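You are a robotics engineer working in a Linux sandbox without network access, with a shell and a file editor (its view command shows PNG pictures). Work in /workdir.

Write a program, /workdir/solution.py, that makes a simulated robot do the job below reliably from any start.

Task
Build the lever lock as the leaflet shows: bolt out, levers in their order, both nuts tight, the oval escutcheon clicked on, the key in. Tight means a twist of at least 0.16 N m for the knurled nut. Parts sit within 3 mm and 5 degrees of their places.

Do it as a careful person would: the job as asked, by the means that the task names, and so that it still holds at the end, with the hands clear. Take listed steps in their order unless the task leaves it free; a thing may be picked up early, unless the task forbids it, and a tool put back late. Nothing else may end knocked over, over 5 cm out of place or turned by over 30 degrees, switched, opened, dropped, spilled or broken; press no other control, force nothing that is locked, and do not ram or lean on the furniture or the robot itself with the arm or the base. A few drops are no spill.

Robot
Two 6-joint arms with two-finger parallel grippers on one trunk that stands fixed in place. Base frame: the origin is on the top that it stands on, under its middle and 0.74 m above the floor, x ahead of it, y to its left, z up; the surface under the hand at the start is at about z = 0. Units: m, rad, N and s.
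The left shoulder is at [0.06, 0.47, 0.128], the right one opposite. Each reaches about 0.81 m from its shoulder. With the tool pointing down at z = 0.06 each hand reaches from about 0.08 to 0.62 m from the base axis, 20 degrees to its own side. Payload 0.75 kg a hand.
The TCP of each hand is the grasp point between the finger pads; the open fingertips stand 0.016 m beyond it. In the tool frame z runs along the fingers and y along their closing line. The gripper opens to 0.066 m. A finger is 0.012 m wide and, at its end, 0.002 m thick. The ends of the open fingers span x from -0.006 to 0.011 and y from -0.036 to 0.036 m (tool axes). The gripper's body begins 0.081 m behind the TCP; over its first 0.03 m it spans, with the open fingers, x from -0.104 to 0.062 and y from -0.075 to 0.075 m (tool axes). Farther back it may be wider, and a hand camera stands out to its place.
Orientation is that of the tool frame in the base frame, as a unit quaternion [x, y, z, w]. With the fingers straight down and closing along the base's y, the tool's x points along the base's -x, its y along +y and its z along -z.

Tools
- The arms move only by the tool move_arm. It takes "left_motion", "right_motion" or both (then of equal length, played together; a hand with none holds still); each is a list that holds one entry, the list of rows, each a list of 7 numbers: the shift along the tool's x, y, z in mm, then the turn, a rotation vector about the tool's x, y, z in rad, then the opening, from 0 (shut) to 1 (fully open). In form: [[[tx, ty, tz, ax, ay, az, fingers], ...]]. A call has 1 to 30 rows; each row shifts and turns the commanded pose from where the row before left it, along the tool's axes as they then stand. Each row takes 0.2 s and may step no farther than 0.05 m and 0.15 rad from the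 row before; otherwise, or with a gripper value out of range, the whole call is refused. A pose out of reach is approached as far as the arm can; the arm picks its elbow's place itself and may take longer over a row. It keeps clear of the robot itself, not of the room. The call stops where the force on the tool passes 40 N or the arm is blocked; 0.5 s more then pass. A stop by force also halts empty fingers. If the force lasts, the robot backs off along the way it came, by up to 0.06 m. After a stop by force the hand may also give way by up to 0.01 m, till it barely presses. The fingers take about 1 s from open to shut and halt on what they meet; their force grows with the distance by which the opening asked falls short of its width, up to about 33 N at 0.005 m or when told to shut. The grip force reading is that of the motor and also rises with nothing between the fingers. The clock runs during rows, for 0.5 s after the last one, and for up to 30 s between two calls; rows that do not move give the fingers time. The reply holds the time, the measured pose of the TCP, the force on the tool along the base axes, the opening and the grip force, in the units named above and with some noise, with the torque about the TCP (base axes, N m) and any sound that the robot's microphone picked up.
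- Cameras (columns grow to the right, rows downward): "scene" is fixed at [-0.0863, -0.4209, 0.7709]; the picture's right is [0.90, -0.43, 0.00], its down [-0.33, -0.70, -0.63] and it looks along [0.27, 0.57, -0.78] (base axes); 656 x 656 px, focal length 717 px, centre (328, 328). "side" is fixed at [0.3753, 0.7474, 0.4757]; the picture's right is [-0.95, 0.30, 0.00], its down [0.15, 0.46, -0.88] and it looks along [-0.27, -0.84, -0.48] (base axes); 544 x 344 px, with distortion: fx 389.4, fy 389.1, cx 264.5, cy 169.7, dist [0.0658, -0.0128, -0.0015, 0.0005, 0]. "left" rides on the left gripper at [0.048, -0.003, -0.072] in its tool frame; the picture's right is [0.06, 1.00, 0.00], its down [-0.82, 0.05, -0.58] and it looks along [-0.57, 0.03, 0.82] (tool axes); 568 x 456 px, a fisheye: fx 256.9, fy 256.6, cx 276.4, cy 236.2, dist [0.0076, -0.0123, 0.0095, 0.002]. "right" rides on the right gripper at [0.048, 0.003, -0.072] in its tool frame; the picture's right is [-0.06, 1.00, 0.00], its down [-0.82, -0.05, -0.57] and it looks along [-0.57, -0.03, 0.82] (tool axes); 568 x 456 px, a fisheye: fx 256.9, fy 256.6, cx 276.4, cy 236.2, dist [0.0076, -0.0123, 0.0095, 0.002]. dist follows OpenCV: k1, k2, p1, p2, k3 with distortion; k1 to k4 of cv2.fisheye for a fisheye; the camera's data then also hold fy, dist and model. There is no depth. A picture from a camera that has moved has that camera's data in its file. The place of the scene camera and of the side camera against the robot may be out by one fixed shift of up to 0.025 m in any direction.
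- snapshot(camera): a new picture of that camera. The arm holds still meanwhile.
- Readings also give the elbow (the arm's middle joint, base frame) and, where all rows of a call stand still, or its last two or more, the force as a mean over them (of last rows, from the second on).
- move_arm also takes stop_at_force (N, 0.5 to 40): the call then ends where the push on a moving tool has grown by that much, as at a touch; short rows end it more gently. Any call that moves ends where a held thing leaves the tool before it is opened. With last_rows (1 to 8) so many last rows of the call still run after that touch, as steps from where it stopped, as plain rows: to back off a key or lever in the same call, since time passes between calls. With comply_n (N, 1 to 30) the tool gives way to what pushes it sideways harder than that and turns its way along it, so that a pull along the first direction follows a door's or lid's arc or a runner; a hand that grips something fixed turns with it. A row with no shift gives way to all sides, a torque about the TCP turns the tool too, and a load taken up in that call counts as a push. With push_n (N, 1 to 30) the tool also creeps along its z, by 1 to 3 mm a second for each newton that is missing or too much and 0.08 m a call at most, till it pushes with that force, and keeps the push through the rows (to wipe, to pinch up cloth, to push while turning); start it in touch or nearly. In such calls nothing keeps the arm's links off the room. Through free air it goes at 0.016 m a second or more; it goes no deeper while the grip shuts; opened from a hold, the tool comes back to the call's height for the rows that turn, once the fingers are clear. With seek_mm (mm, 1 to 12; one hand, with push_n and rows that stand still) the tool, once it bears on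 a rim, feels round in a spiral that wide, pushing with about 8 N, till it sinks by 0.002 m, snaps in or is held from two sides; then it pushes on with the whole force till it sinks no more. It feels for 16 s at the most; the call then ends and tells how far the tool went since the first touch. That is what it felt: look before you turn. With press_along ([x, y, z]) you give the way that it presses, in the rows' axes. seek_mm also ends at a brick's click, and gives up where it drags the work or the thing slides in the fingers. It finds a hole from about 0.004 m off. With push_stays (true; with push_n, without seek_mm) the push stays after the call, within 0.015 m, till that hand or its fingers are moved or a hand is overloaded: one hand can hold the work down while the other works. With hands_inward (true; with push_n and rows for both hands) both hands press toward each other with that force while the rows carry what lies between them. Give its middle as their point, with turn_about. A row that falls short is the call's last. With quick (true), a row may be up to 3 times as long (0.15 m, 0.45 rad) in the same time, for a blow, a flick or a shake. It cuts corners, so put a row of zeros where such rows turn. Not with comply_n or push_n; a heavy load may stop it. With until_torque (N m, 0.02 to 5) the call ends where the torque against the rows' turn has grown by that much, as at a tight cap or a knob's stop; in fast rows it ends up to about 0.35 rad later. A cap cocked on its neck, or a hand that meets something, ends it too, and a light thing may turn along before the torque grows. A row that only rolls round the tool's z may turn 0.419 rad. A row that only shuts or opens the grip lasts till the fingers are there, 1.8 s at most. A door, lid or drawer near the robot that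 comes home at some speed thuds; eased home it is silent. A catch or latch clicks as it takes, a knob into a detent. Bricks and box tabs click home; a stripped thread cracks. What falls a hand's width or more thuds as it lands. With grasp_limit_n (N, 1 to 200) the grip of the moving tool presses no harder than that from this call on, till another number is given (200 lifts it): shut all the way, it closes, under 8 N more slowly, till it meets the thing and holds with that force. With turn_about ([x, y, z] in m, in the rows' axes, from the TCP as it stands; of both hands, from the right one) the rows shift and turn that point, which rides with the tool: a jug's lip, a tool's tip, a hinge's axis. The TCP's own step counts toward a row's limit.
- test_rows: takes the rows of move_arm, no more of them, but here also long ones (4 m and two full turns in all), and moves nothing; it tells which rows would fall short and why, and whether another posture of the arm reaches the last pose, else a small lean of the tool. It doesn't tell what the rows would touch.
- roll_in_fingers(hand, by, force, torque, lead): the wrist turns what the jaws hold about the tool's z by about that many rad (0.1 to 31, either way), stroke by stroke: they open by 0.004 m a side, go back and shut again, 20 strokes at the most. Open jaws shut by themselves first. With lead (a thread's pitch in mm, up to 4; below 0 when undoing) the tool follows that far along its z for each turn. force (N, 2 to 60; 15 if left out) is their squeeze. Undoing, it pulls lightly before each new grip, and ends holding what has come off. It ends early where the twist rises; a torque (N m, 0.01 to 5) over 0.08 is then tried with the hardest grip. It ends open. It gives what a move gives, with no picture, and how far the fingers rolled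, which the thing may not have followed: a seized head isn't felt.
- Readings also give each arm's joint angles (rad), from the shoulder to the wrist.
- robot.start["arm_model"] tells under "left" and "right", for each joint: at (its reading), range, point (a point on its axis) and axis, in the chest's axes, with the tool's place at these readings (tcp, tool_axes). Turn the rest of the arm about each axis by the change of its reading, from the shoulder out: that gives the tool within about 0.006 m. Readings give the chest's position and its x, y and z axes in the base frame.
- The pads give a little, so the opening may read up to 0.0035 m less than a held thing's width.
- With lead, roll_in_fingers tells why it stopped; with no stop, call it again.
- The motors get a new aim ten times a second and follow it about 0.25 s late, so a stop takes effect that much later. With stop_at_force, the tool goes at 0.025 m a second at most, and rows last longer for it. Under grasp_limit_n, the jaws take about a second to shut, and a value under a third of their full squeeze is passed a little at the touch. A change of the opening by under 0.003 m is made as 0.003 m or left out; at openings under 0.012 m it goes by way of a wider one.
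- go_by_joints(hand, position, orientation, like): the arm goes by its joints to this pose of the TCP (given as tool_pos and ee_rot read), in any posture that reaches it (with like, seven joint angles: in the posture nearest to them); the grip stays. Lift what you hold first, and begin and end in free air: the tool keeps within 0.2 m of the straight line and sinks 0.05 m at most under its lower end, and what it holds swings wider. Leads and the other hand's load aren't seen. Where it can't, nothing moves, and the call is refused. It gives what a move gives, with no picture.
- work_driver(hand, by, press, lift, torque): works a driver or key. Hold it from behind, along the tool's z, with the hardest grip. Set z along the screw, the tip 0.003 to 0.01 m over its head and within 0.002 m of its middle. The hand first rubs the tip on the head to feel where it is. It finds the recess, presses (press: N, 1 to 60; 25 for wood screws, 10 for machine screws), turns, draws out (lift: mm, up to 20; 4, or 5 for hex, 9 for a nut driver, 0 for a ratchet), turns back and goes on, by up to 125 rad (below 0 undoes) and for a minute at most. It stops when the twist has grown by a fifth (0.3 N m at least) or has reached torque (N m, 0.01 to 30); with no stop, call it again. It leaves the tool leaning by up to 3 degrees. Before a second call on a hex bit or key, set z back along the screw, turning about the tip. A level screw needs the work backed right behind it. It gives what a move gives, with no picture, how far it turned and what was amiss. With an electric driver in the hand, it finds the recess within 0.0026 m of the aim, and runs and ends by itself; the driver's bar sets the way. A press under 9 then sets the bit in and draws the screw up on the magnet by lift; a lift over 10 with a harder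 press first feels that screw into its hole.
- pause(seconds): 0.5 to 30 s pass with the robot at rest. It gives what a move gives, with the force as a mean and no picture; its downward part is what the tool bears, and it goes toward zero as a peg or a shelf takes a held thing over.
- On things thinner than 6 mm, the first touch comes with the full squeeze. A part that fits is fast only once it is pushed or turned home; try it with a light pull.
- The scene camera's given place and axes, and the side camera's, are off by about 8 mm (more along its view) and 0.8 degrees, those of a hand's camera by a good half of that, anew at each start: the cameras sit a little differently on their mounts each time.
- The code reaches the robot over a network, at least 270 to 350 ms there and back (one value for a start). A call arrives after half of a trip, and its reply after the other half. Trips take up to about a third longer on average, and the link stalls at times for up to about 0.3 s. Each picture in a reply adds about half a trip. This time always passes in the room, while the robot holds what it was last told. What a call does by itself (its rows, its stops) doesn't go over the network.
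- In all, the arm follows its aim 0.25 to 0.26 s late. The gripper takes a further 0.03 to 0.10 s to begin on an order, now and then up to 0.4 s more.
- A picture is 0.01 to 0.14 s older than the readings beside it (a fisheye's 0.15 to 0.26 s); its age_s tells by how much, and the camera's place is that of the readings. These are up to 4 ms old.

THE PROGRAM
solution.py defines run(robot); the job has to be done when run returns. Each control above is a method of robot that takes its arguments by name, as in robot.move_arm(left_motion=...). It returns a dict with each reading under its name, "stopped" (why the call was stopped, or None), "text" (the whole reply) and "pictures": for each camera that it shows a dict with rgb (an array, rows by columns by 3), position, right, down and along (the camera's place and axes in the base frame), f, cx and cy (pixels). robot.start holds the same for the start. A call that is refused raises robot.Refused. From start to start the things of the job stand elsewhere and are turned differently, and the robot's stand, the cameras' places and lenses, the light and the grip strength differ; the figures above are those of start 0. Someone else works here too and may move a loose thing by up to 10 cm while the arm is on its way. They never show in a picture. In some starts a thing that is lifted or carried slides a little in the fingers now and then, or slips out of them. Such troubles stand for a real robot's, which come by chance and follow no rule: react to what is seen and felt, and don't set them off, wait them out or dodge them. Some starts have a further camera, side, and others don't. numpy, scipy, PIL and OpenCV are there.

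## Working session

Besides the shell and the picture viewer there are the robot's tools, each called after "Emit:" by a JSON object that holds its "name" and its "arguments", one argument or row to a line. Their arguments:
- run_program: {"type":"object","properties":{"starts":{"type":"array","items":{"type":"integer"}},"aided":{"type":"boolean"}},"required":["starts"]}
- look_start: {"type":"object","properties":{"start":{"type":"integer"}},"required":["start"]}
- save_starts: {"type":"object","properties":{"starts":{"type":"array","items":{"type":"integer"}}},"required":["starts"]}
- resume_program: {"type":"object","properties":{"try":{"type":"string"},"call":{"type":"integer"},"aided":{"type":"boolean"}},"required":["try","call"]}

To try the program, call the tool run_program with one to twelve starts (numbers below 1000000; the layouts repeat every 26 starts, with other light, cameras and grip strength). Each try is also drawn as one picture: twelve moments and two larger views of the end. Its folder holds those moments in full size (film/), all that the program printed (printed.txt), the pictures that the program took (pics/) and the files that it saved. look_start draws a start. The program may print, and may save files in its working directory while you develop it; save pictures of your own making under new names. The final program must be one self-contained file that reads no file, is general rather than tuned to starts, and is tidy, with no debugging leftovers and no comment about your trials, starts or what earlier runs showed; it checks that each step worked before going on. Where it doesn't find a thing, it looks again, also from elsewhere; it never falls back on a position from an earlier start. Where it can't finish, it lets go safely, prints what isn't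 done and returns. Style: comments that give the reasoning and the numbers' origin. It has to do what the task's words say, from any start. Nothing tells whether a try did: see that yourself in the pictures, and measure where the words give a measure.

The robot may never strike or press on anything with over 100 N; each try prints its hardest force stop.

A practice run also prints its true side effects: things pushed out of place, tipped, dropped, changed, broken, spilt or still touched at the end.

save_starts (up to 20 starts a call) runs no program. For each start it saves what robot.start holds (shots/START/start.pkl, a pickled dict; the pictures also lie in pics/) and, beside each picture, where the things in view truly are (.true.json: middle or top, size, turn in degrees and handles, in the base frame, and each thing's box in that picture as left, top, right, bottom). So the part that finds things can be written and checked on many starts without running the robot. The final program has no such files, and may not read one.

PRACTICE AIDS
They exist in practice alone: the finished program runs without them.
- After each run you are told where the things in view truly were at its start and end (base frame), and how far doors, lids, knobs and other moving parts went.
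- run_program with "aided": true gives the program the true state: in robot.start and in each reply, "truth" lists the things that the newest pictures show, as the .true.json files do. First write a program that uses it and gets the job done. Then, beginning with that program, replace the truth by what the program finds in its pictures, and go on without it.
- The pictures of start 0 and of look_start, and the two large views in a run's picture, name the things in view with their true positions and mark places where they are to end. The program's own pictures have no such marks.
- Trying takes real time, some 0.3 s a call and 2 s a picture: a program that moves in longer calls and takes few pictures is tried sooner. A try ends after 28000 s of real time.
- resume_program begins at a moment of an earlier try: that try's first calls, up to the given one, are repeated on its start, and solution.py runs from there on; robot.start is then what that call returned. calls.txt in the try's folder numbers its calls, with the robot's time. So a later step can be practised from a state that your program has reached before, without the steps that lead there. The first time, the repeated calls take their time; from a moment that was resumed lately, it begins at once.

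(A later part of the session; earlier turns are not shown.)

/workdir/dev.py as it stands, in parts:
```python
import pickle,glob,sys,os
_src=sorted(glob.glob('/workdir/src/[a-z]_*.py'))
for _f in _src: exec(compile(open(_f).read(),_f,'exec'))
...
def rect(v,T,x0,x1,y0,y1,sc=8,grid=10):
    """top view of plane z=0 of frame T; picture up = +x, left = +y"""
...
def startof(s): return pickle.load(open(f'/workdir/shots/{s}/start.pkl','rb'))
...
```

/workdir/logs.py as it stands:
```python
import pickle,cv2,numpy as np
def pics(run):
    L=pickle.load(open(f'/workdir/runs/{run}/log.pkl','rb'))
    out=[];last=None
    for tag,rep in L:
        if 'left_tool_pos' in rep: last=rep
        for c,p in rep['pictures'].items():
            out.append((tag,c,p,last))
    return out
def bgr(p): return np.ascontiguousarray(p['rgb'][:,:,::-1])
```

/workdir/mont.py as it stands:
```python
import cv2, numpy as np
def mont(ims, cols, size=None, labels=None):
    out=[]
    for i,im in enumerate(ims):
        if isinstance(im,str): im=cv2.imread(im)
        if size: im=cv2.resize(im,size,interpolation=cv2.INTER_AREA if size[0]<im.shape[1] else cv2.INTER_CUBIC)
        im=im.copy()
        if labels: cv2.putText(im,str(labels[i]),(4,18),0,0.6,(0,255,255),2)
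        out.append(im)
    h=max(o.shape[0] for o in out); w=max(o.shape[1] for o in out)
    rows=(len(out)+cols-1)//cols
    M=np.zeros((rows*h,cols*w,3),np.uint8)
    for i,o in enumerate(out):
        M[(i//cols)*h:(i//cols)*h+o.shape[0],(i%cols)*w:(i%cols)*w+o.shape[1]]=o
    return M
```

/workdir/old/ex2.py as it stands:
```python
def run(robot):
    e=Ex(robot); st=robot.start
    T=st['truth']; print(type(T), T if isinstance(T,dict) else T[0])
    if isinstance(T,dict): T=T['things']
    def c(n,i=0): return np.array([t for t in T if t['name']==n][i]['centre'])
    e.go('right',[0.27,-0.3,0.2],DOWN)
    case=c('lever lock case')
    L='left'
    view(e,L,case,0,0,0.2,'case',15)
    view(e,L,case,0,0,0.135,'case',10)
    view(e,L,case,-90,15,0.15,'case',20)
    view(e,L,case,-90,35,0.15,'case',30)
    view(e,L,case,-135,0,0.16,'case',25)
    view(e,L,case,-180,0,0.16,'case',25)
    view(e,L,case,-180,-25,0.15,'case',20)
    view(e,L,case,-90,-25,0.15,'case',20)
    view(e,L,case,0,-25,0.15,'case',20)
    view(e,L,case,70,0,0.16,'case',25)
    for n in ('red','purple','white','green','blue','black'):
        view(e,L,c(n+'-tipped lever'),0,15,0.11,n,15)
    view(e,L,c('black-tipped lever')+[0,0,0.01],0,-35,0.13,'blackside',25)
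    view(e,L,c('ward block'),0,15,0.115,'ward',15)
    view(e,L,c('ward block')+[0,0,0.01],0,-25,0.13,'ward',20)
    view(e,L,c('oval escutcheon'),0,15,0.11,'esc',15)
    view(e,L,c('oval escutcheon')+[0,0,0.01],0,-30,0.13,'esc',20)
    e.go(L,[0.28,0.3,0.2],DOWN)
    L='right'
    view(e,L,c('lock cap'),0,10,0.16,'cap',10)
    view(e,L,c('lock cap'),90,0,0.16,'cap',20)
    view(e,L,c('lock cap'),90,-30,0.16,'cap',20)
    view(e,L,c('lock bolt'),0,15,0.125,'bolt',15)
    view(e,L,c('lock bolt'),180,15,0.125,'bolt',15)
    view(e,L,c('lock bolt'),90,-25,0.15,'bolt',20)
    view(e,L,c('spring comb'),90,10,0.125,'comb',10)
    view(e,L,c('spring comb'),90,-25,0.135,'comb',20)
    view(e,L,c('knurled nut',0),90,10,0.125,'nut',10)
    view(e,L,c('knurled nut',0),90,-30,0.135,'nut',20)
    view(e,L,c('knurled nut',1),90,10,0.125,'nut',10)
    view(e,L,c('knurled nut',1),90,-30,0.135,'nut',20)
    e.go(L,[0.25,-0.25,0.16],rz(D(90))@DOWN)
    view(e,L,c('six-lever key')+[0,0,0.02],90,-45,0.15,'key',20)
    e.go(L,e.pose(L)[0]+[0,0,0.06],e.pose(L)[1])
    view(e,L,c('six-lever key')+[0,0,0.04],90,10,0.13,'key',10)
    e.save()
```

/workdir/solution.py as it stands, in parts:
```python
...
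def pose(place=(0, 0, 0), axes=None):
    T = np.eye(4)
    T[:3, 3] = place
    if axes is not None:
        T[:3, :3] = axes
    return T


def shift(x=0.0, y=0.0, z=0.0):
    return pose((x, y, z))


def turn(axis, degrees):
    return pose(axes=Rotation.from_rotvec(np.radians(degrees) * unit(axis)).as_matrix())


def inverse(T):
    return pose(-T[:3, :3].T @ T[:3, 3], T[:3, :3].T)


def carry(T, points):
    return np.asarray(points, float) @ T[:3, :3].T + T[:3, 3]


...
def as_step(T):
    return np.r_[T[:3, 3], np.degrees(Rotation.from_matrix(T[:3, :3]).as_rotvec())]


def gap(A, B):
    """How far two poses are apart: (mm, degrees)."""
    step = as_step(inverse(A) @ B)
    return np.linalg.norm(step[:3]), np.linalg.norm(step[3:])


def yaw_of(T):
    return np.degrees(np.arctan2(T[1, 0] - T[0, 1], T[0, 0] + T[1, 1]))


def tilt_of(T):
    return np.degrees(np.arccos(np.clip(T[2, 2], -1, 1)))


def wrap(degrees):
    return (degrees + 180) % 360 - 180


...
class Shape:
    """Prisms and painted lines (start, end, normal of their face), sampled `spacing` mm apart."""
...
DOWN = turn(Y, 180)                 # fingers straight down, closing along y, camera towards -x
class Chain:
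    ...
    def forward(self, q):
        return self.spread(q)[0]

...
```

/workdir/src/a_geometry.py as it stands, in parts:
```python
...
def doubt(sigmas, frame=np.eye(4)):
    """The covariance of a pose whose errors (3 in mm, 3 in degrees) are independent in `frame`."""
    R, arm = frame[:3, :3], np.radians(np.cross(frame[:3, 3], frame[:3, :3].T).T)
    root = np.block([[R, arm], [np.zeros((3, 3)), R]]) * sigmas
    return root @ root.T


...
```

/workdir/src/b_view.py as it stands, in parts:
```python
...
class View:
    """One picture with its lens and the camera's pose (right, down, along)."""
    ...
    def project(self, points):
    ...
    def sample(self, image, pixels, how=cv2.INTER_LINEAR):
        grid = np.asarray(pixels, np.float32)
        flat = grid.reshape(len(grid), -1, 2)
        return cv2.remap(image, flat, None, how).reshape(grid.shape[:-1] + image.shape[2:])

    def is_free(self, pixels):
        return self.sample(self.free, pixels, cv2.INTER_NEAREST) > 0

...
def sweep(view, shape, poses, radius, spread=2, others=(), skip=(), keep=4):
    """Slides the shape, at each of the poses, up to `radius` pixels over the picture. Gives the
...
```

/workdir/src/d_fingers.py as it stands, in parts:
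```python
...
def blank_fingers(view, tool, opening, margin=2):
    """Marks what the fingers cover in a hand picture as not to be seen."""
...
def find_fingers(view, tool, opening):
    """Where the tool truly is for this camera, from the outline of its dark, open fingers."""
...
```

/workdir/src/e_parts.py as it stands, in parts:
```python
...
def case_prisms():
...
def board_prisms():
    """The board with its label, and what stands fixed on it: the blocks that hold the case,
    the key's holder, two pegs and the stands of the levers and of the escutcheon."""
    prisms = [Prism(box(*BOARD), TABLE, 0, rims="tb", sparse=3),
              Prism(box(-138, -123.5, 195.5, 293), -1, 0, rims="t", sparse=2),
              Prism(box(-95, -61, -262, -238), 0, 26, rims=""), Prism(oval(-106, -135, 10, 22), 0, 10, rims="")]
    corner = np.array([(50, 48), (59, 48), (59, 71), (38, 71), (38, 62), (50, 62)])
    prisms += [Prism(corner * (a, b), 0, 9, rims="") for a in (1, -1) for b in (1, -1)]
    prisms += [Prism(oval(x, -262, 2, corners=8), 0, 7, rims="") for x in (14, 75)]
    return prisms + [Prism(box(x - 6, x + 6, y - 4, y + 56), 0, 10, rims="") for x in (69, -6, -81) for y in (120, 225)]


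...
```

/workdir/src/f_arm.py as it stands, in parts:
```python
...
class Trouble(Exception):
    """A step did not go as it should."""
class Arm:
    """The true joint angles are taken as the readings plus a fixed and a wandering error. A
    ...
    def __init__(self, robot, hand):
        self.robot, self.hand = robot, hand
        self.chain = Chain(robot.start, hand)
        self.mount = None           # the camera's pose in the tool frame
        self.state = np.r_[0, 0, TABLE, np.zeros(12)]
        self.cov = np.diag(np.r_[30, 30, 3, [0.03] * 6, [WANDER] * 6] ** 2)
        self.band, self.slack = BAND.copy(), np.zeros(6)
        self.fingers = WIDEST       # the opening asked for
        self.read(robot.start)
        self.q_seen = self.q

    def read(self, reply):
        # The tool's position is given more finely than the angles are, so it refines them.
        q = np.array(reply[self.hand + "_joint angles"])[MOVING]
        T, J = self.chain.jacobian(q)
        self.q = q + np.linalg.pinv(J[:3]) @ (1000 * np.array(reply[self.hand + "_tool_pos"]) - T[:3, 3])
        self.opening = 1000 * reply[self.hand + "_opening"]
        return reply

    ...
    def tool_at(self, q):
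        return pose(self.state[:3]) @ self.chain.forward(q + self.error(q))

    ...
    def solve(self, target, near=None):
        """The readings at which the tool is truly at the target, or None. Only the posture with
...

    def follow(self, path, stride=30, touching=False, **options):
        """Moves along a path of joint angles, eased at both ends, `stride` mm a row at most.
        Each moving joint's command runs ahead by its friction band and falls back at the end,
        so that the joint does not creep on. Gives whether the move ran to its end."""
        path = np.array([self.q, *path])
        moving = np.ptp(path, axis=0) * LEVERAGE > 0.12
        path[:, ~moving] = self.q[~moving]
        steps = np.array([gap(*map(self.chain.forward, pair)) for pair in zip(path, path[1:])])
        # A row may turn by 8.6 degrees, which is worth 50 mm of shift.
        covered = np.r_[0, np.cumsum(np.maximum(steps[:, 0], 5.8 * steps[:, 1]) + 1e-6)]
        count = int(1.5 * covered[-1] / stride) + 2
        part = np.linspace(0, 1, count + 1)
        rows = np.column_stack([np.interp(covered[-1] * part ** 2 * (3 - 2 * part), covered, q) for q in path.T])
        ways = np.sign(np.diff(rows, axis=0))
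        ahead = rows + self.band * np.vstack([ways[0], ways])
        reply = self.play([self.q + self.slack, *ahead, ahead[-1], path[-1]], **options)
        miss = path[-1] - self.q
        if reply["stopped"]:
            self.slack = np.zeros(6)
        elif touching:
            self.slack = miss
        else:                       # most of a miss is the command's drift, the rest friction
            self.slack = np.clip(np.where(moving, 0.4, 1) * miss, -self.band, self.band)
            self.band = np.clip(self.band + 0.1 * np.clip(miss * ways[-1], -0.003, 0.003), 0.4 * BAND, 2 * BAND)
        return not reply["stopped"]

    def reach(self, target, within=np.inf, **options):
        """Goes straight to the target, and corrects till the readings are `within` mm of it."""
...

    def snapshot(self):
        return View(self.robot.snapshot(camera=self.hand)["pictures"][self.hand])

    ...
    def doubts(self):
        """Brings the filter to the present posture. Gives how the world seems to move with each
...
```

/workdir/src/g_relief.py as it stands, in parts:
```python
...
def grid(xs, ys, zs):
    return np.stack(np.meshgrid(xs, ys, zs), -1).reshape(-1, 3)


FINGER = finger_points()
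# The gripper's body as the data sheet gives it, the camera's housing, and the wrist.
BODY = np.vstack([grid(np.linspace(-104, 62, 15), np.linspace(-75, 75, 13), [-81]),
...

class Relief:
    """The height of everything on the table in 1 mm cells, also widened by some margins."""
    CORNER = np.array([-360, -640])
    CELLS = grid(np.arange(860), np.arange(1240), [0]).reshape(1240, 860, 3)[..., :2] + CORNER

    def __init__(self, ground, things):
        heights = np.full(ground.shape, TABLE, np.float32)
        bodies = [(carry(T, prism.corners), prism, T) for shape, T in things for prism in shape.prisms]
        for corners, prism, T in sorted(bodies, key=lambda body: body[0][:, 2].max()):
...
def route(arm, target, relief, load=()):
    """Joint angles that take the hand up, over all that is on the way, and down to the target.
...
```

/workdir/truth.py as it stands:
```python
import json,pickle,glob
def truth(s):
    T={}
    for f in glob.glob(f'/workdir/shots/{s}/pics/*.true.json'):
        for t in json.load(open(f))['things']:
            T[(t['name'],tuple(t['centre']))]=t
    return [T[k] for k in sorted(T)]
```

```bash
cd /workdir && cat > src/h_scene.py <<'E'

# --------------------------------------------------------------------------------------
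# The scene: what is known of the table, and how the hand cameras keep it up to date
# --------------------------------------------------------------------------------------

# Hand poses in the base frame from which the case is looked for.
STATIONS = {"left": [(260, 130, 200, 0), (300, 200, 230, -50), (230, 60, 250, 0)],
            "right": [(270, -180, 220, 90), (220, -130, 240, 70), (330, -130, 240, 110)]}


def downward(x, y, z, yaw=0):
    return shift(x, y, z) @ turn(Z, yaw) @ DOWN


class Scene:
    def __init__(self, robot):
        self.robot = robot
        self.left, self.right = Arm(robot, "left"), Arm(robot, "right")
        self.parts = kit()
        self.world = Shape(case_prisms() + board_prisms())
        self.leaflet = None         # its foot's middle and direction

    def things(self, but=None):
        return [(part.shape, part.pose) for part in self.parts if part.pose is not None and part is not but]

    def relief(self, but=None):
        """The heights of the kit, of the robot's pole and shoulders, and of the leaflet."""
        ground = np.full(Relief.CELLS.shape[:2], TABLE, np.float32)
        base = (self.left if self.left.mount is not None else self.right).state[:2]
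        for place, radius, height in [((0, 0), 54, 25), ((0, 0), 32, 900), ((60, 470), 75, 60), ((60, -470), 75, 60)]:
            cv2.circle(ground, tuple(int(c) for c in base + place - Relief.CORNER), radius, height, -1)
        if self.leaflet is not None:
            x, y, yaw = self.leaflet
            behind, along = ((Relief.CELLS - (x, y)) @ turn(Z, yaw)[:2, :2]).transpose(2, 0, 1)
            ground = np.maximum(ground, np.where(np.abs(along) < 220, TABLE + np.minimum(behind * 265 / 193, 270), TABLE))
        return Relief(ground.astype(np.float32), [(self.world, np.eye(4))] + self.things(but))

    def find_case(self, arm):
        """First bearings for an arm: its fingers tell how its camera sits, the case where it is."""
        best = 0
        for station in STATIONS[arm.hand]:
            arm.reach(pose(arm.state[:3]) @ downward(*station))
            view = arm.snapshot()
            fingers = find_fingers(view, arm.chain.forward(arm.q), arm.opening)
            if fingers.support > best:
                best, arm.mount = fingers.support, inverse(fingers.pose) @ view.pose
            if best < 0.85 and station != STATIONS[arm.hand][-1]:
                continue
            # The case is the one large blue-green thing on the table.
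            spots = grid(np.arange(50, 480, 4), np.arange(-250, 400, 4), [24]).reshape(-1, 108, 3) + arm.state[:3]
            pixels = arm.place(view).project(spots)
            red, green, _ = view.sample(view.smoothed, pixels).transpose(2, 0, 1)
            teal = np.clip((green - red) / (green + red + 20), -0.1, 0.2) * view.is_free(pixels)
            teal = cv2.blur(teal, (23, 29)) - cv2.blur(teal, (41, 47))
            arm.state[:2] -= spots.reshape(-1, 3)[teal.argmax(), :2]
            view.pose = arm.tool @ arm.mount
            case = Shape(case_prisms())
            guesses = sweep(view, case, [shift(z=z) @ turn(Z, a) for z in (-15, 0, 15) for a in range(-8, 9, 2)], 36, 3)
            cov = arm.doubts()[1]
            found = max((fit(self.world, T @ shift(*nudge), [view], cov, (8, 6, 4, 3, 2, 1.5), np.eye(4))
                         for _, T in guesses for nudge in ((0, 0), (3, 3), (-3, -3))), key=lambda f: f.support)
            if found.support > 0.55:
                arm.learn(view, found)
                return view
        raise Trouble("the case was not found")

    def look(self, arm):
        """A picture from where the hand is; the case and the board in it tell where that is."""
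        view = arm.place(arm.snapshot())
        self.carry_along(arm)
        found = fit(self.world, np.eye(4), [view], arm.doubts()[1], (6, 4, 3, 2, 1.5), others=self.things())
        if found.support > 0.4:
            arm.learn(view, found)
            self.carry_along(arm)
        return view

    def carry_along(self, arm):
        if arm.held:
            arm.held.pose = arm.tool @ inverse(arm.hold)

    def track(self, part, view, guess, sigmas, radius=12):
        """Fits a part near where it is expected; `sigmas` tell how near, in the world's axes."""
        others, middle = self.things(part), pose(part.shape.middle)
        cov = doubt(sigmas, middle @ pose(axes=guess[:3, :3].T))
        turns = [guess @ middle @ turn(guess[2, :3], a * sigmas[5]) @ inverse(middle) for a in (-1, 0, 1)]
        starts = [guess] + [T for _, T in sweep(view, part.shape, turns, radius, others=others, keep=2)]
        return max((fit(part.shape, T, [view], cov, prior=guess, others=others) for T in starts), key=lambda f: f.support)

    def travel(self, arm, target):
        self.carry_along(arm)
        load = carry(inverse(arm.hold), arm.held.shape.points[::3]) if arm.held else ()
        path = route(arm, target, self.relief(arm.held), load)
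        if path is None:
            raise Trouble("no clear way for the %s hand" % arm.hand)
        if not arm.follow(path):
            raise Trouble("the %s hand was stopped on its way" % arm.hand)
E
python3 - <<'E'
p='/workdir/src/f_arm.py'; s=open(p).read()
s=s.replace("""        self.fingers = WIDEST       # the opening asked for
""","""        self.fingers = WIDEST       # the opening asked for
        self.held = self.hold = None                    # a part, and the tool's pose in its frame
""")
open(p,'w').write(s)
E
cat > src/i_planning.py <<'E'

# --------------------------------------------------------------------------------------
# Planning: how to take a part, and where to set it down if it has to be taken anew
# --------------------------------------------------------------------------------------

LOOK = 45                           # the hand looks at a part from this far above its grip


def upward(tool):
    """The way off a part: as straight up as the pads allow. One mm of height."""
    way = Z - tool[2, 1] * tool[:3, 1]
    return way / way[2]


def lean_of(tool):
    return 180 - tilt_of(tool)


def strain(arm, tool, above):
    """A cost for the arm's posture at the tool's pose and `above` mm over it; None if out of reach."""
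    q = arm.solve(tool)
    high = None if q is None else arm.solve(pose(above * upward(tool)) @ tool, q)
    if high is None or abs(high[5] - q[5]) > 1:
        return None
    return 10 * max(0.7 - high[2], 0) + 10 * max(0.5 - q[4], 0) + 10 * max(abs(q[5]) - 2.8, 0) + lean_of(tool) / 30


class Take:
    """A way to take a part: `hold` is the tool's pose in the frame of the part once that has
    been turned by `alike`; `put` is where the part goes."""

    def __init__(self, arm, grip, alike, hold, opening, cost):
        self.arm, self.grip, self.alike, self.hold, self.opening, self.cost = arm, grip, alike, hold, opening, cost
        self.put = None


def takes(arm, part, at, relief, final):
    """The ways in which the arm can take the part at that pose without touching anything else."""
    for grip in part.grips:
        for alike in part.alike if grip.final or not final else ():
            for hold, pitch in grip.holds:
                tool = at @ alike @ hold
                if lean_of(tool) > 54 or abs(tool[2, 1]) > (0.6 if len(part.alike) < 3 else 0.13):
                    continue
                for spare in (16, 10, 5):
                    openings = (grip.width - 3, min(grip.width + spare, WIDEST))
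                    rise = max(relief.rise(tool, openings, 1) + 0.7, 0)
                    if rise <= grip.give:
                        tool = pose(rise * upward(tool)) @ tool
                        cost = strain(arm, tool, LOOK)
                        if cost is not None:
                            cost += 8 / spare + rise / 3 + 1.5 * (relief.rise(tool, openings, 4) > 0)
                            yield Take(arm, grip, alike, inverse(at @ alike) @ tool, openings[1], cost)
                        break


def seating(arm, part, hold, width, relief):
    """The best (cost, seat, height of letting go) for a part that is held that way, or None."""
    options = []
    for alike in part.alike:
        tool = part.seat @ alike @ hold
        drop = max(relief.rise(tool, (width - 3, width + 3)) + 0.3, 0)
        cost = strain(arm, tool, part.entry + 10) if drop <= part.drop + 1 else None
        if cost is not None:
            # The nearer the camera is to the part's origin, its hole or tip, the better it guides.
            far = np.linalg.norm((hold @ arm.mount)[:3, 3])
            options.append((cost + drop / 3 + far / 15, part.seat @ alike, min(drop, part.drop)))
    return min(options, key=lambda option: option[0], default=None)


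def plan_direct(scene, part, at, relief):
    """The best way for the left hand to take the part from that pose straight to its seat."""
    options = []
    for take in sorted(takes(scene.left, part, at, relief, True), key=lambda take: take.cost)[:8]:
        seat = seating(take.arm, part, take.hold, take.grip.width, relief)
        if seat:
            take.cost += seat[0]
            options.append(take)
    return min(options, key=lambda take: take.cost, default=None)
E
cat > src/j_handling.py <<'E'

# --------------------------------------------------------------------------------------
# Handling
# --------------------------------------------------------------------------------------

AT_REST = (5, 5, 2, 2, 2, 6)
IN_HAND = (1.5, 1.5, 1.5, 3, 3, 3)


def check_hand(scene, arm):
    part = arm.held
    view = scene.look(arm)
    found = scene.track(part, view, part.pose, IN_HAND, 6)
    moved = gap(part.pose, found.pose)
    arm.hold = inverse(found.pose) @ arm.tool
    part.pose = found.pose
    return found, moved


def pick(scene, part, take):
    arm = take.arm
    part.pose = part.pose @ take.alike
    arm.fingers = take.opening
    for _ in range(3):
        tool = part.pose @ take.hold
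        scene.travel(arm, pose(LOOK * upward(tool)) @ tool)
        found = scene.track(part, scene.look(arm), part.pose, AT_REST, 24)
        moved = gap(part.pose, found.pose)
        part.pose = found.pose
        if moved[0] < 8 and moved[1] < 8:
            break
    tool = part.pose @ take.hold
    arm.reach(pose(10 * upward(tool)) @ tool, 1.0)
    arm.reach(tool, 0.6, stride=6)
    arm.grip(0)
    arm.held, arm.hold = part, inverse(part.pose) @ arm.tool
    arm.reach(pose(20 * upward(tool)) @ tool, stride=8)
    check_hand(scene, arm)


def insert(scene, part, take):
    arm = take.arm
    _, seat, drop = seating(arm, part, arm.hold, take.grip.width, scene.relief(part))
    hover = shift(z=part.entry + 4) @ seat
    scene.travel(arm, shift(z=5) @ hover @ arm.hold)
    check_hand(scene, arm)
    for _ in range(3):
        arm.reach(hover @ arm.hold, 0.35)
        check_hand(scene, arm)
        off = as_step(inverse(hover) @ part.pose)
        if np.hypot(*off[:2]) < 0.4 and np.abs(off[3:]).max() < 0.6:
            break
    for height in np.linspace(part.entry - 2, drop, int((part.entry - 2 - drop) / 8) + 2):
        arm.reach(shift(z=height) @ seat @ arm.hold, stride=4, touching=True)
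        found, moved = check_hand(scene, arm)
        if moved[1] > 3:
            break
    arm.grip(take.grip.width + 3)
    arm.held = None
    arm.reach(shift(z=35) @ arm.tool, stride=10)
    arm.fingers = WIDEST
    found = scene.track(part, scene.look(arm), seat, IN_HAND, 6)
    part.pose, part.seated = found.pose, True
E
cat > src/z_log.py <<'E'
import pickle,time,traceback
np.set_printoptions(precision=2, suppress=True, linewidth=170)
LOG=[]; NOTES=[]; CTX={'tag':''}
def note(*a):
    s=' '.join(str(x) for x in a); NOTES.append(f"[{len(LOG)}] "+s)
class Spy:
    def __init__(s,r): s.r=r; s.start=r.start; s.Refused=r.Refused; s.n=0; CTX['truth']=r.start.get('truth')
    def __getattr__(s,k):
        f=getattr(s.r,k)
        def call(**a):
            rep=f(**a); s.n+=1
            e={kk:v for kk,v in rep.items() if kk!='pictures'}
            e['pictures']={c:{**p,'rgb':cv2.imencode('.png',p['rgb'])[1]} for c,p in rep['pictures'].items()}
            LOG.append(dict(kind=k,args=a,rep=e,tag=CTX['tag']))
            if k=='snapshot': CTX['truth']=rep.get('truth')
            if rep.get('stopped'): note('STOPPED',k,rep['stopped'])
            return rep
        return call
def true_of(part):
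    n={'bolt':'lock bolt','cap':'lock cap','nut':'knurled nut','escutcheon':'oval escutcheon','key':'six-lever key'}.get(part.name,part.name.replace(' lever','-tipped lever'))
    T=[t for t in (CTX['truth'] or []) if t['name']==n]
    if not T or 'C' not in CTX: return None
    ts=[(np.array(t['centre'])*1000-CTX['C'],wrap(t['yaw']+90),t['tilt']) for t in T]
    return ts
def tr(part,T):
    ts=true_of(part)
    if not ts: return ''
    m=carry(T,part.shape.middle); t=min(ts,key=lambda t:np.linalg.norm(t[0]-m))
    return f"| err {np.round(m-t[0],1)} yaw {wrap(yaw_of(T)-t[1]):.1f} tilt {tilt_of(T):.1f}/{t[2]}"
def hook(cls,name,after):
    f=getattr(cls,name) if isinstance(cls,type) else cls[name]
    def g(*a,**k):
        r=f(*a,**k); after(r,*a,**k); return r
    if isinstance(cls,type): setattr(cls,name,g)
    else: cls[name]=g
def _look(view,scene,arm):
    LOG[-1].update(cam=view.pose.copy(),tool=arm.tool,opening=arm.opening,hand=arm.hand,mount=arm.mount,q=arm.q.copy(),parts=[None if p.pose is None else p.pose.copy() for p in scene.parts],fits=[])
hook(Scene,'look',_look); hook(Scene,'find_case',_look)
_learn=Arm.learn
def learn(arm,view,world):
    T=arm.tool; _learn(arm,view,world); note(f'  world {world.support:.2f} n{world.count:.0f} jump',as_step(inverse(T)@arm.tool))
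Arm.learn=learn
def _track(f,scene,part,view,guess,*a,**k):
    for e in LOG[::-1]:
        if 'fits' in e: e['fits'].append((scene.parts.index(part),f.pose.copy(),f.support)); break
    note(f'  {part.name} {f.support:.2f} n{f.count:.0f} d',as_step(inverse(guess)@f.pose),'seat',as_step(inverse(part.seat)@f.pose),tr(part,f.pose))
hook(Scene,'track',_track)
_follow=Arm.follow
def follow(arm,path,*a,**k):
    q0=arm.q.copy(); s0=arm.slack.copy(); r=_follow(arm,path,*a,**k); T=arm.tool_at(path[-1]); A=arm.tool
    LOG[-1].update(q0=q0,goal=np.array(path[-1]),q1=arm.q.copy(),band=arm.band.copy(),slack0=s0,touching=k.get('touching',False),hand=arm.hand)
    note(f'move {gap(arm.tool_at(q0),T)[0]:.1f} miss',A[:3,3]-T[:3,3],f'{gap(A,T)[1]:.2f}deg F',LOG[-1]['rep'][arm.hand+'_wrist_force'],f'open {arm.opening:.1f}'); return r
Arm.follow=follow
hook(Arm,'grip',lambda r,arm,o:note('grip',o,f'-> {arm.opening:.1f}',LOG[-1]['rep'][arm.hand+'_finger_force']))
def seed(scene,robot):
    """coarse poses from the truth"""
    CTX['truth']=robot.start['truth']; k=0
    for p in scene.parts:
        ts=true_of(p)
        if not ts: note('no truth',p.name); continue
        m,yaw,tilt=ts[min(k,len(ts)-1)] if p.name=='nut' else ts[0]; k+=p.name=='nut'
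        p.pose=pose(m)@turn(Z,yaw)@pose(-p.shape.middle)
    L=[t for t in robot.start['truth'] if t['name']=='lock leaflet']
    if L: c=np.array(L[0]['centre'])*1000-CTX['C']; scene.leaflet=(c[0]-97,c[1],L[0]['yaw']+90)
    else: scene.leaflet=(185,0,0)
def run(robot):
    spy=Spy(robot); t=time.time()
    C=[t for t in robot.start.get('truth') or [] if t['name']=='lever lock case']
    if C: CTX['C']=np.r_[np.array(C[0]['centre'][:2])*1000,12]
    try: work(spy)
    except Exception: note(traceback.format_exc()); print(traceback.format_exc()[-600:])
    finally:
        pickle.dump(LOG,open('log.pkl','wb')); open('notes.txt','w').write('\n'.join(NOTES)+'\n'); print('calls',len(LOG),'secs',int(time.time()-t))
E
mkdir -p ex && cat > ex/e1.py <<'E'
def work(robot):
    scene=Scene(robot); L,R=scene.left,scene.right
    scene.find_case(R)
    R.reach(pose(R.state[:3])@downward(300,-230,120,0))
    scene.find_case(L); seed(scene,robot)
    # pictures of the right hand
    for T in (downward(280,30,150,-90)@turn(Y,-40),downward(280,-40,120,-90)@turn(Y,-30)):
        L.reach(pose(L.state[:3])@T); scene.look(L); LOG[-1]['other']=R.tool
    R.reach(pose(R.state[:3])@downward(300,-230,120,90)); scene.look(L); LOG[-1]['other']=R.tool
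    R.reach(pose(R.state[:3])@downward(320,-430,200,0))
    for part in scene.parts[:5]:
        CTX['tag']=part.name; note('=====',part.name)
        take=plan_direct(scene,part,part.pose,scene.relief(part))
        note('take',take.cost,as_step(take.hold),take.opening)
        pick(scene,part,take); insert(scene,part,take)
E
cat > mk.sh <<'E'
#!/bin/bash
# mk.sh [experiment]: build solution.py
cd /workdir
if [ -z "$1" ]; then cat src/[a-y]_*.py > solution.py; else cat src/[a-y]_*.py src/z_log.py ex/$1.py > solution.py; fi
python3 -m py_compile solution.py && wc -l solution.py
E
chmod +x mk.sh; sed -i "s#src/\[a-z\]_#src/[a-y]_#" dev.py; ./mk.sh e1
cat > t.py <<'E'
from dev import *
import types,time
exec(open('src/z_log.py').read())
from truth import truth
st=startof(11); st['truth']=truth(11)
R=types.SimpleNamespace(start=st); CTX['C']=np.array([211,80,12.])
sc=Scene(R)
for a in (sc.left,sc.right): a.state[:3]=-211,-80,-12; a.mount=inverse(tool(st,a.hand))@View(st['pictures'][a.hand]).pose
seed(sc,R)
for part in sc.parts:
    t=time.time(); rel=sc.relief(part); t1=time.time()-t
    k=plan_direct(sc,part,part.pose,rel)
    if k:
        s=seating(k.arm,part,k.hold,k.grip.width,rel); T=part.pose@k.alike@k.hold
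        p=route(sc.left,shift(z=LOOK)@T,rel)
        print(part.name,'%.1f'%k.cost,as_step(k.hold),k.opening,'drop %.1f'%s[2],'%.2f %.2f'%(t1,time.time()-t),p and len(p))
    else: print(part.name,None,len(list(takes(sc.left,part,part.pose,rel,True))))
    part.pose=part.seat
h=sc.relief().maps[0]; cv2.imwrite('v/a.png',cv2.applyColorMap(np.clip((h+12)*4,0,255).astype(np.uint8).T[::-1,::-1],cv2.COLORMAP_JET))
E
python3 t.py
```

```text
1252 solution.py
spring comb None 0
ward block 7.3 [  7.15   0.    23.     0.   180.     0.  ] 64 drop 0.0 0.05 0.19 72
bolt 8.0 [   0.    108.15   24.   -127.28  127.28    0.  ] 42 drop 0.0 0.05 0.13 32
red lever 7.8 [  -2.5    59.15   14.2  -127.28  127.28    0.  ] 49.0 drop 4.6 0.06 0.12 36
white lever 7.1 [   0.4    59.15   14.2  -127.28  127.28    0.  ] 43.2 drop 2.2 0.06 0.15 46
blue lever 6.9 [  -1.05   59.15   14.2  -127.28  127.28    0.  ] 46.1 drop 2.1 0.06 0.13 50
black lever 6.9 [  -3.5    59.15   14.2  -127.28  127.28    0.  ] 51.0 drop 2.1 0.07 0.15 44
green lever 6.9 [  -0.3    59.15   14.2  -127.28  127.28    0.  ] 44.6 drop 2.1 0.07 0.16 56
purple lever 6.9 [  -1.8    59.15   14.2  -127.28  127.28    0.  ] 47.6 drop 2.1 0.07 0.14 42
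cap 6.9 [ -19.65    7.9    21.   -180.      0.      0.  ] 53.8 drop 0.0 0.06 0.14 44
nut None 0
nut None 0
escutcheon None 0
key 12.2 [  0.     4.88  80.46 107.28 107.28 -33.83] 44 drop 0.0 0.05 0.23 32
```

Emit:
{"name": "run_program", "arguments": {
  "starts": [9],
  "aided": true
}}

```text
start 9: the program ran to its end; ended at 69 s after 21 calls; force stops 0; side effects: none; picture: runs/011_start9/film.png
truly, at the start (base frame, m): lock bolt middle [0.355, -0.002, 0.025], turned -90.0 degrees; red-tipped lever middle [0.328, 0.276, 0.023], turned -90.0 degrees; white-tipped lever middle [0.181, 0.276, 0.023], turned -90.0 degrees; blue-tipped lever middle [0.254, 0.381, 0.023], turned -90.0 degrees; black-tipped lever middle [0.327, 0.381, 0.023], turned -90.0 degrees; green-tipped lever middle [0.18, 0.381, 0.023], turned -90.0 degrees; purple-tipped lever middle [0.253, 0.276, 0.023], turned -90.0 degrees; spring comb middle [0.379, 0.226, 0.022], turned -37.0 degrees; ward block middle [0.127, 0.295, 0.02], turned 89.0 degrees; lock cap middle [0.256, -0.02, 0.019], turned -90.0 degrees; six-lever key middle [0.183, -0.12, 0.054], turned -90.0 degrees; knurled nut middle [0.247, -0.144, 0.019], turned -118.0 degrees; knurled nut middle [0.416, -0.117, 0.007], turned -161.0 degrees; oval escutcheon middle [0.155, -0.005, 0.024], turned 0.0 degrees; lock leaflet middle [0.539, 0.182, 0.133], turned -83.0 degrees; lever lock case middle [0.261, 0.13, 0.03], turned -90.0 degrees
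truly, at the end (base frame, m): lock bolt middle [0.355, -0.002, 0.025], turned -90.0 degrees; red-tipped lever middle [0.328, 0.276, 0.023], turned -90.0 degrees; white-tipped lever middle [0.181, 0.276, 0.023], turned -90.0 degrees; blue-tipped lever middle [0.254, 0.381, 0.023], turned -90.0 degrees; black-tipped lever middle [0.327, 0.381, 0.023], turned -90.0 degrees; green-tipped lever middle [0.18, 0.381, 0.023], turned -90.0 degrees; purple-tipped lever middle [0.253, 0.276, 0.023], turned -90.0 degrees; spring comb middle [0.379, 0.226, 0.022], turned -37.0 degrees; ward block middle [0.127, 0.295, 0.02], turned 89.0 degrees; lock cap middle [0.256, -0.02, 0.019], turned -90.0 degrees; six-lever key middle [0.183, -0.12, 0.054], turned -90.0 degrees; knurled nut middle [0.247, -0.144, 0.019], turned -118.0 degrees; knurled nut middle [0.416, -0.117, 0.007], turned -161.0 degrees; oval escutcheon middle [0.155, -0.005, 0.024], turned 0.0 degrees; lever lock case middle [0.261, 0.13, 0.03], turned -90.0 degrees; lock kit board middle [0.255, 0.13, 0.019], turned -90.0 degrees
Traceback (most recent call last):
  File "solution.py", line 1234, in run
    try: work(spy)
         ~~~~^^^^^
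  File "solution.py", line 1251, in work
    note('take',take.cost,as_step(take.hold),take.opening)
                ^^^^^^^^^
AttributeError: 'NoneType' object has no attribute 'cost'

calls 21 secs 81
```

```bash
cd /workdir && cat runs/011_start9/notes.txt | cut -c1-200 | head -40; cat >> dev.py <<'E'
def log(run):
    if isinstance(run,int): run=os.path.basename(sorted(glob.glob('/workdir/runs/%03d_*'%run))[0])
    return pickle.load(open(f'/workdir/runs/{run}/log.pkl','rb'))
def viewof(e):
    (c,p),=e['rep']['pictures'].items()
    v=View({**p,'rgb':cv2.imdecode(p['rgb'],1)})
    if 'cam' in e: v.pose=e['cam'].copy(); blank_fingers(v,e['tool'],e['opening'])
    return v
def img(v,sc=1): return cv2.rotate(cv2.resize(v.rgb.astype(np.uint8)[:,:,::-1],None,fx=sc,fy=sc,interpolation=cv2.INTER_CUBIC),cv2.ROTATE_180)
E
cat > t.py <<'E'
from dev import *
L=[e for e in log(11) if 'other' in e]
ims=[]
for e,k in zip(L,(0,0,1)):
    v=viewof(e); F=e['other']@(pose(axes=np.array([-Z,X,-Y]).T) if k==0 else pose(axes=np.array([-Z,Y,X]).T))
    im=rect(v,F,-30,260,-140,140,2.2,20); im=(255*(im/255.)**0.55).astype(np.uint8); ims.append(im)
cv2.imwrite('v/a.png',mont(ims,3))
E
python3 t.py
```

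```text
[2] move 316.3 miss [ 0.1 -1.9 -3.6] 1.13deg F [-1.8, -2.7, -1.7] open 66.0
[4] move 75.9 miss [ 2.   2.1 -2.6] 0.30deg F [1.0, 1.1, 1.4] open 66.0
[5]   world 0.73 n909 jump [-29.88   5.73  -2.06   3.49   3.25  -0.69]
[6] move 165.4 miss [-1.22  0.65 -1.65] 0.25deg F [0.1, 0.1, 0.6] open 66.0
[7] move 278.8 miss [ 0.1  1.1 -3.2] 0.82deg F [-0.6, 0.4, -1.5] open 66.0
[9] move 86.3 miss [-0.5 -0.9 -0.5] 0.24deg F [1.2, 0.1, -0.6] open 66.0
[11] move 156.8 miss [ 0.9  0.7 -2.6] 0.64deg F [-2.2, 3.0, -1.3] open 66.0
[12]   world 0.75 n988 jump [12.34  4.34 -0.73 -0.84 -3.17  4.23]
[14] move 116.1 miss [-1.17 -1.22 -0.02] 0.22deg F [0.6, -2.1, -0.3] open 66.0
[16] move 75.0 miss [-0.52  2.14 -2.45] 0.60deg F [-2.0, 4.0, -0.4] open 66.0
[17]   world 0.61 n68 jump [ 2.68  2.21  0.97 -0.62  0.37  0.48]
[19] move 2.2 miss [ 0.82 -0.95  2.27] 0.23deg F [1.3, 1.8, 0.6] open 66.0
[21] move 214.5 miss [-3.06  0.72 -1.06] 0.85deg F [-0.1, -0.6, -1.4] open 66.0
[21] ===== spring comb
[21] Traceback (most recent call last):
  File "solution.py", line 1234, in run
    try: work(spy)
         ~~~~^^^^^
  File "solution.py", line 1251, in work
    note('take',take.cost,as_step(take.hold),take.opening)
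                ^^^^^^^^^
AttributeError: 'NoneType' object has no attribute 'cost'
```

View /workdir/v/a.png

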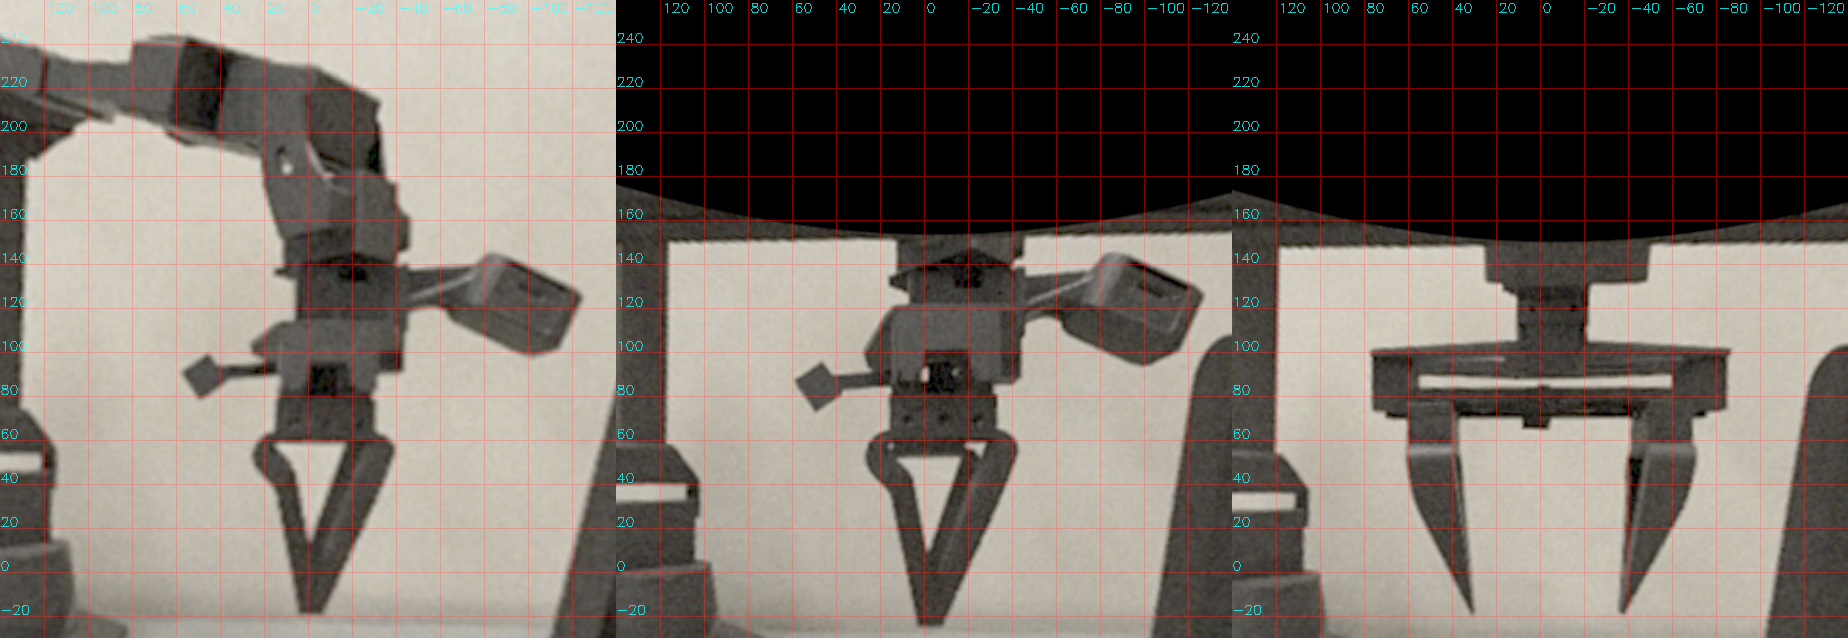

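```bash
cd /workdir && python3 - <<'E'
p='/workdir/src/g_relief.py'; s=open(p).read()
a=s.index("# The gripper's body as"); b=s.index("class Relief")
s=s[:a]+'''# The rest of the hand, as the other hand's camera shows it: the fingers' rail, the camera on
# its stalk, the block that stands out opposite to it, and the wrist.
BODY = np.vstack([grid(np.linspace(-32, 32, 6), np.linspace(-75, 75, 13), [-76, -112]),
                  grid([40, 52], [-8, 8], [-68]), grid([62], [-8, 8], [-78, -90]),
                  *(grid([x], [-24, -8, 8, 24], [z]) for x, z in
                    [(-46, -115), (-60, -108), (-75, -101), (-90, -96), (-104, -101), (-114, -124)]),
                  grid([-36, 0, 36], [-36, 0, 36], [-135, -170, -205, -240])])


'''+s[b:]
open(p,'w').write(s)
E
cat > t.py <<'E'
from dev import *
L=log(11); ims=[]; last=None
for e in L:
    if e['kind']!='snapshot': last=e['rep']; continue
    h=e['args']['camera']; e=dict(e); e.pop('cam',0); v=viewof(e); T=tool(last,h)
    f=find_fingers(v,T,last[h+'_opening']*1000); print(h,'%.2f'%f.support,as_step(inverse(T)@f.pose)); ims.append(img(v))
cv2.imwrite('v/a.png',mont(ims[:6],3))
E
python3 t.py
```

```text
right 0.95 [-1.65 -1.12 -1.01  0.12  0.25  0.02]
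right 0.96 [-1.85 -1.54 -0.64  0.16  0.2   0.14]
left 0.85 [ 3.62 -3.86  6.43 -0.14  0.08  0.37]
left 0.78 [ 4.33 -4.57  4.38 -0.05  0.15  0.39]
left 0.80 [ 4.33 -3.79  4.21 -0.2   0.06  0.33]
left 0.75 [ 4.83 -5.39  4.27 -0.19  0.1   0.39]
left 0.70 [ 4.47 -5.5   2.8  -0.16  0.07  0.34]
left 0.75 [ 4.46 -5.27  4.16 -0.17  0.1   0.36]
```

View /workdir/v/a.png

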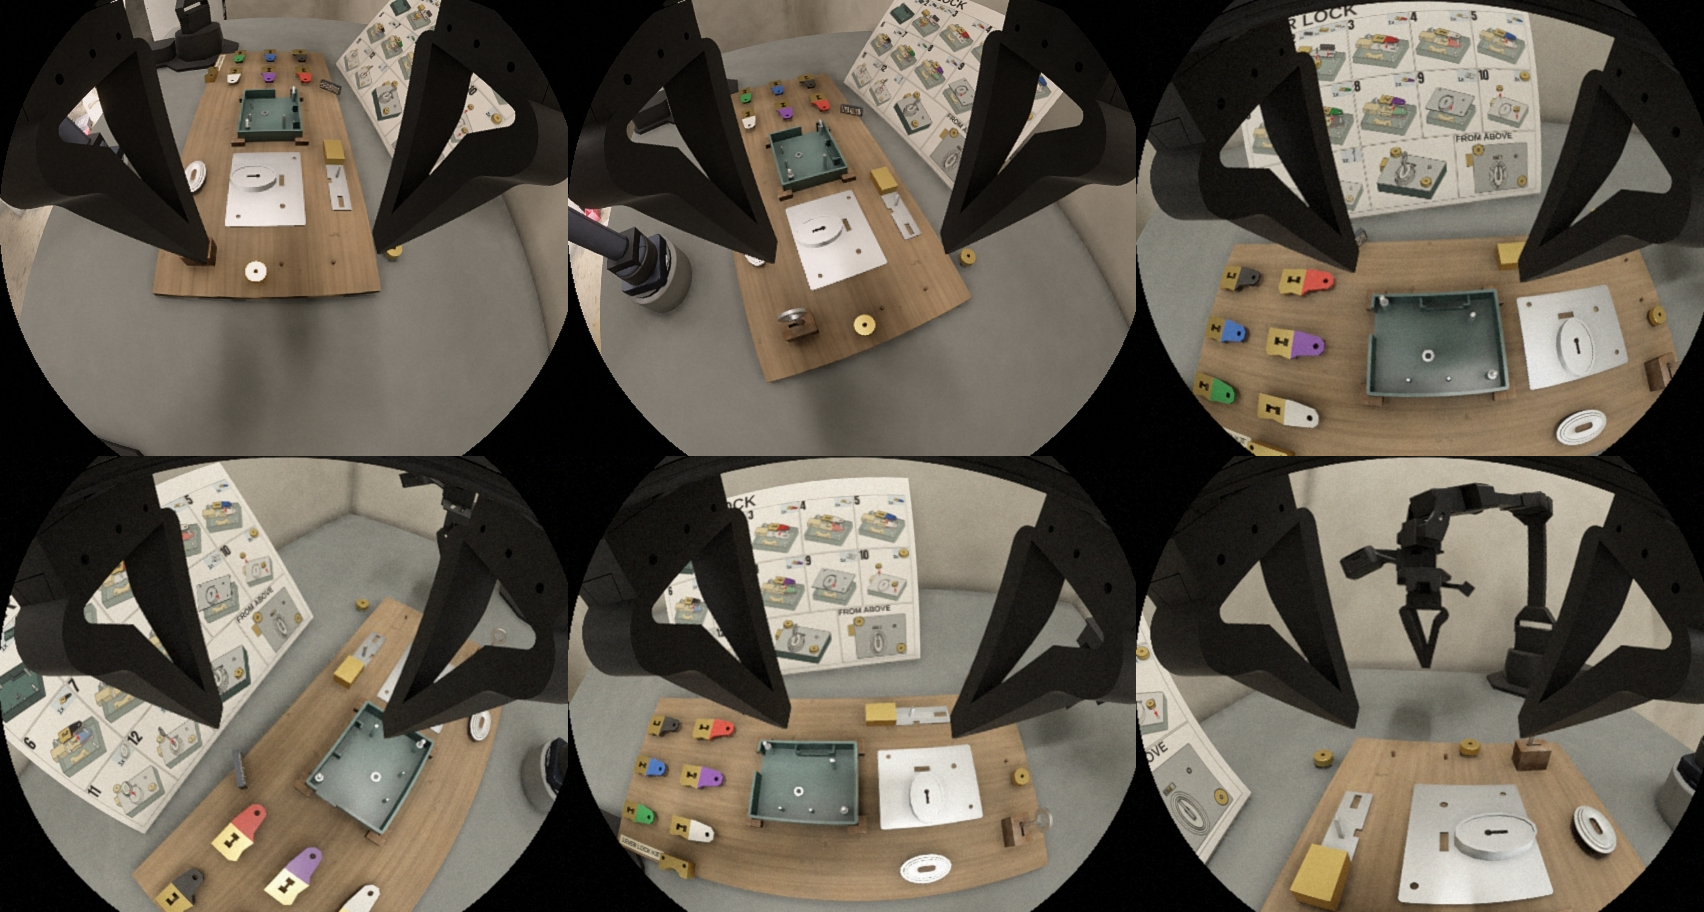

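```bash
cd /workdir && cat > t.py <<'E'
from dev import *
L=log(11); last=None; st=startof(9)
for h in ('left','right'): print(h,as_step(inverse(tool(st,h))@View(st['pictures'][h]).pose))
for e in L:
    if e['kind']!='snapshot':
        last=e['rep']; h=e.get('hand')
        if 'goal' in e: print(h,len(e['args'][h+'_motion'][0]),last['time_s'],'dq',1000*(e['goal']-e['q0']),'miss',1000*(e['q1']-e['goal']))
        continue
    h=e['args']['camera']; e=dict(e); e.pop('cam',0); v=viewof(e); T=tool(last,h)
    f=find_fingers(v,T,last[h+'_opening']*1000); print('   ',h,'%.2f'%f.support,as_step(inverse(T)@v.pose),as_step(inverse(f.pose)@v.pose))
E
python3 t.py; cat runs/011_start9/calls.txt | head -24
```

```text
left [ 48.58  -1.87 -70.75 -28.17 -26.45  83.7 ]
right [ 46.55   1.91 -71.16 -26.9  -28.51  90.21]
right 1 8.0 dq [ 944.45   61.81 -129.78   -0.25   51.88 -627.26] miss [  4.39   4.69   6.53 -13.82   2.73   4.26]
    right 0.95 [ 48.42   2.1  -71.06 -26.85 -28.53  90.2 ] [ 50.37   3.05 -69.83 -27.15 -28.62  90.17]
right 10 13.9 dq [ 182.33   55.81 -147.28   14.22   77.68  531.51] miss [ 0.19 10.06 -3.99 -4.94 -4.5   0.49]
    right 0.96 [ 48.26   1.8  -70.64 -26.85 -28.6   90.29] [ 50.37   3.01 -69.84 -27.16 -28.59  90.17]
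right 26 23.0 dq [-357.66  -65.89  479.37   71.05 -466.23  880.21] miss [ 1.7   1.68  3.89  4.02 -4.09  1.79]
left 18 27.5 dq [ 672.69  295.06   91.95    1.38 -406.17  672.95] miss [  4.11   3.63   5.97 -11.34  -0.77   4.05]
    left 0.85 [ 48.67  -1.81 -70.82 -28.07 -26.45  83.66] [ 45.17   1.94 -77.19 -28.08 -26.5   83.25]
left 19 33.0 dq [ -198.88  -117.54    37.62    10.63    71.49 -1071.44] miss [ 1.05  2.23 -1.02  2.97  0.44  3.44]
    left 0.78 [ 48.98  -2.45 -70.95 -27.96 -26.44  83.65] [ 44.86   1.89 -75.21 -28.1  -26.48  83.23]
left 19 38.5 dq [ 332.42  304.05 -481.05   -2.2   174.84 1202.85] miss [ 0.17  3.53  3.52 -5.99  1.07 -5.85]
    left 0.80 [ 49.05  -1.89 -70.82 -28.13 -26.4   83.62] [ 44.8    1.91 -74.98 -28.07 -26.49  83.24]
left 1 49.1 dq [ -264.1   -166.26   728.67   686.48 -1063.62 -2135.52] miss [ 2.56  1.51 -0.91  4.67 -0.66 -2.48]
    left 0.75 [ 49.59  -3.3  -71.32 -28.03 -26.44  83.71] [ 44.9    2.04 -75.51 -28.03 -26.53  83.26]
left 8 52.2 dq [ 119.84  272.48 -374.15 -307.78  158.41  354.35] miss [-1.58  0.53  4.66  0.55  5.62 -5.35]
    left 0.70 [ 49.07  -3.36 -71.5  -28.04 -26.5   83.64] [ 44.7    2.08 -74.24 -28.02 -26.56  83.25]
right 1 60.9 dq [   -1.1     -1.82    -3.72    -5.21     4.05 -1571.57] miss [-2.74 -4.7  -2.41 -1.73  4.31 -4.43]
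    left 0.75 [ 49.18  -3.15 -71.39 -28.01 -26.43  83.68] [ 44.88   2.06 -75.46 -28.02 -26.52  83.27]
right 30 68.5 dq [-630.34 -306.51   51.63    2.35  257.92  941.91] miss [-4.53 -3.65  6.83 11.84  5.42 -2.91]
1 6.9 s move_arm
2 8.0 s move_arm
3 8.5 s snapshot
4 13.9 s move_arm
5 14.3 s snapshot
6 23.0 s move_arm
7 27.5 s move_arm
8 27.9 s snapshot
9 33.0 s move_arm
10 33.4 s snapshot
11 38.5 s move_arm
12 38.9 s snapshot
13 48.0 s move_arm
14 49.1 s move_arm
15 49.4 s snapshot
16 52.2 s move_arm
17 52.6 s snapshot
18 59.8 s move_arm
19 60.9 s move_arm
20 61.3 s snapshot
21 68.5 s move_arm
```

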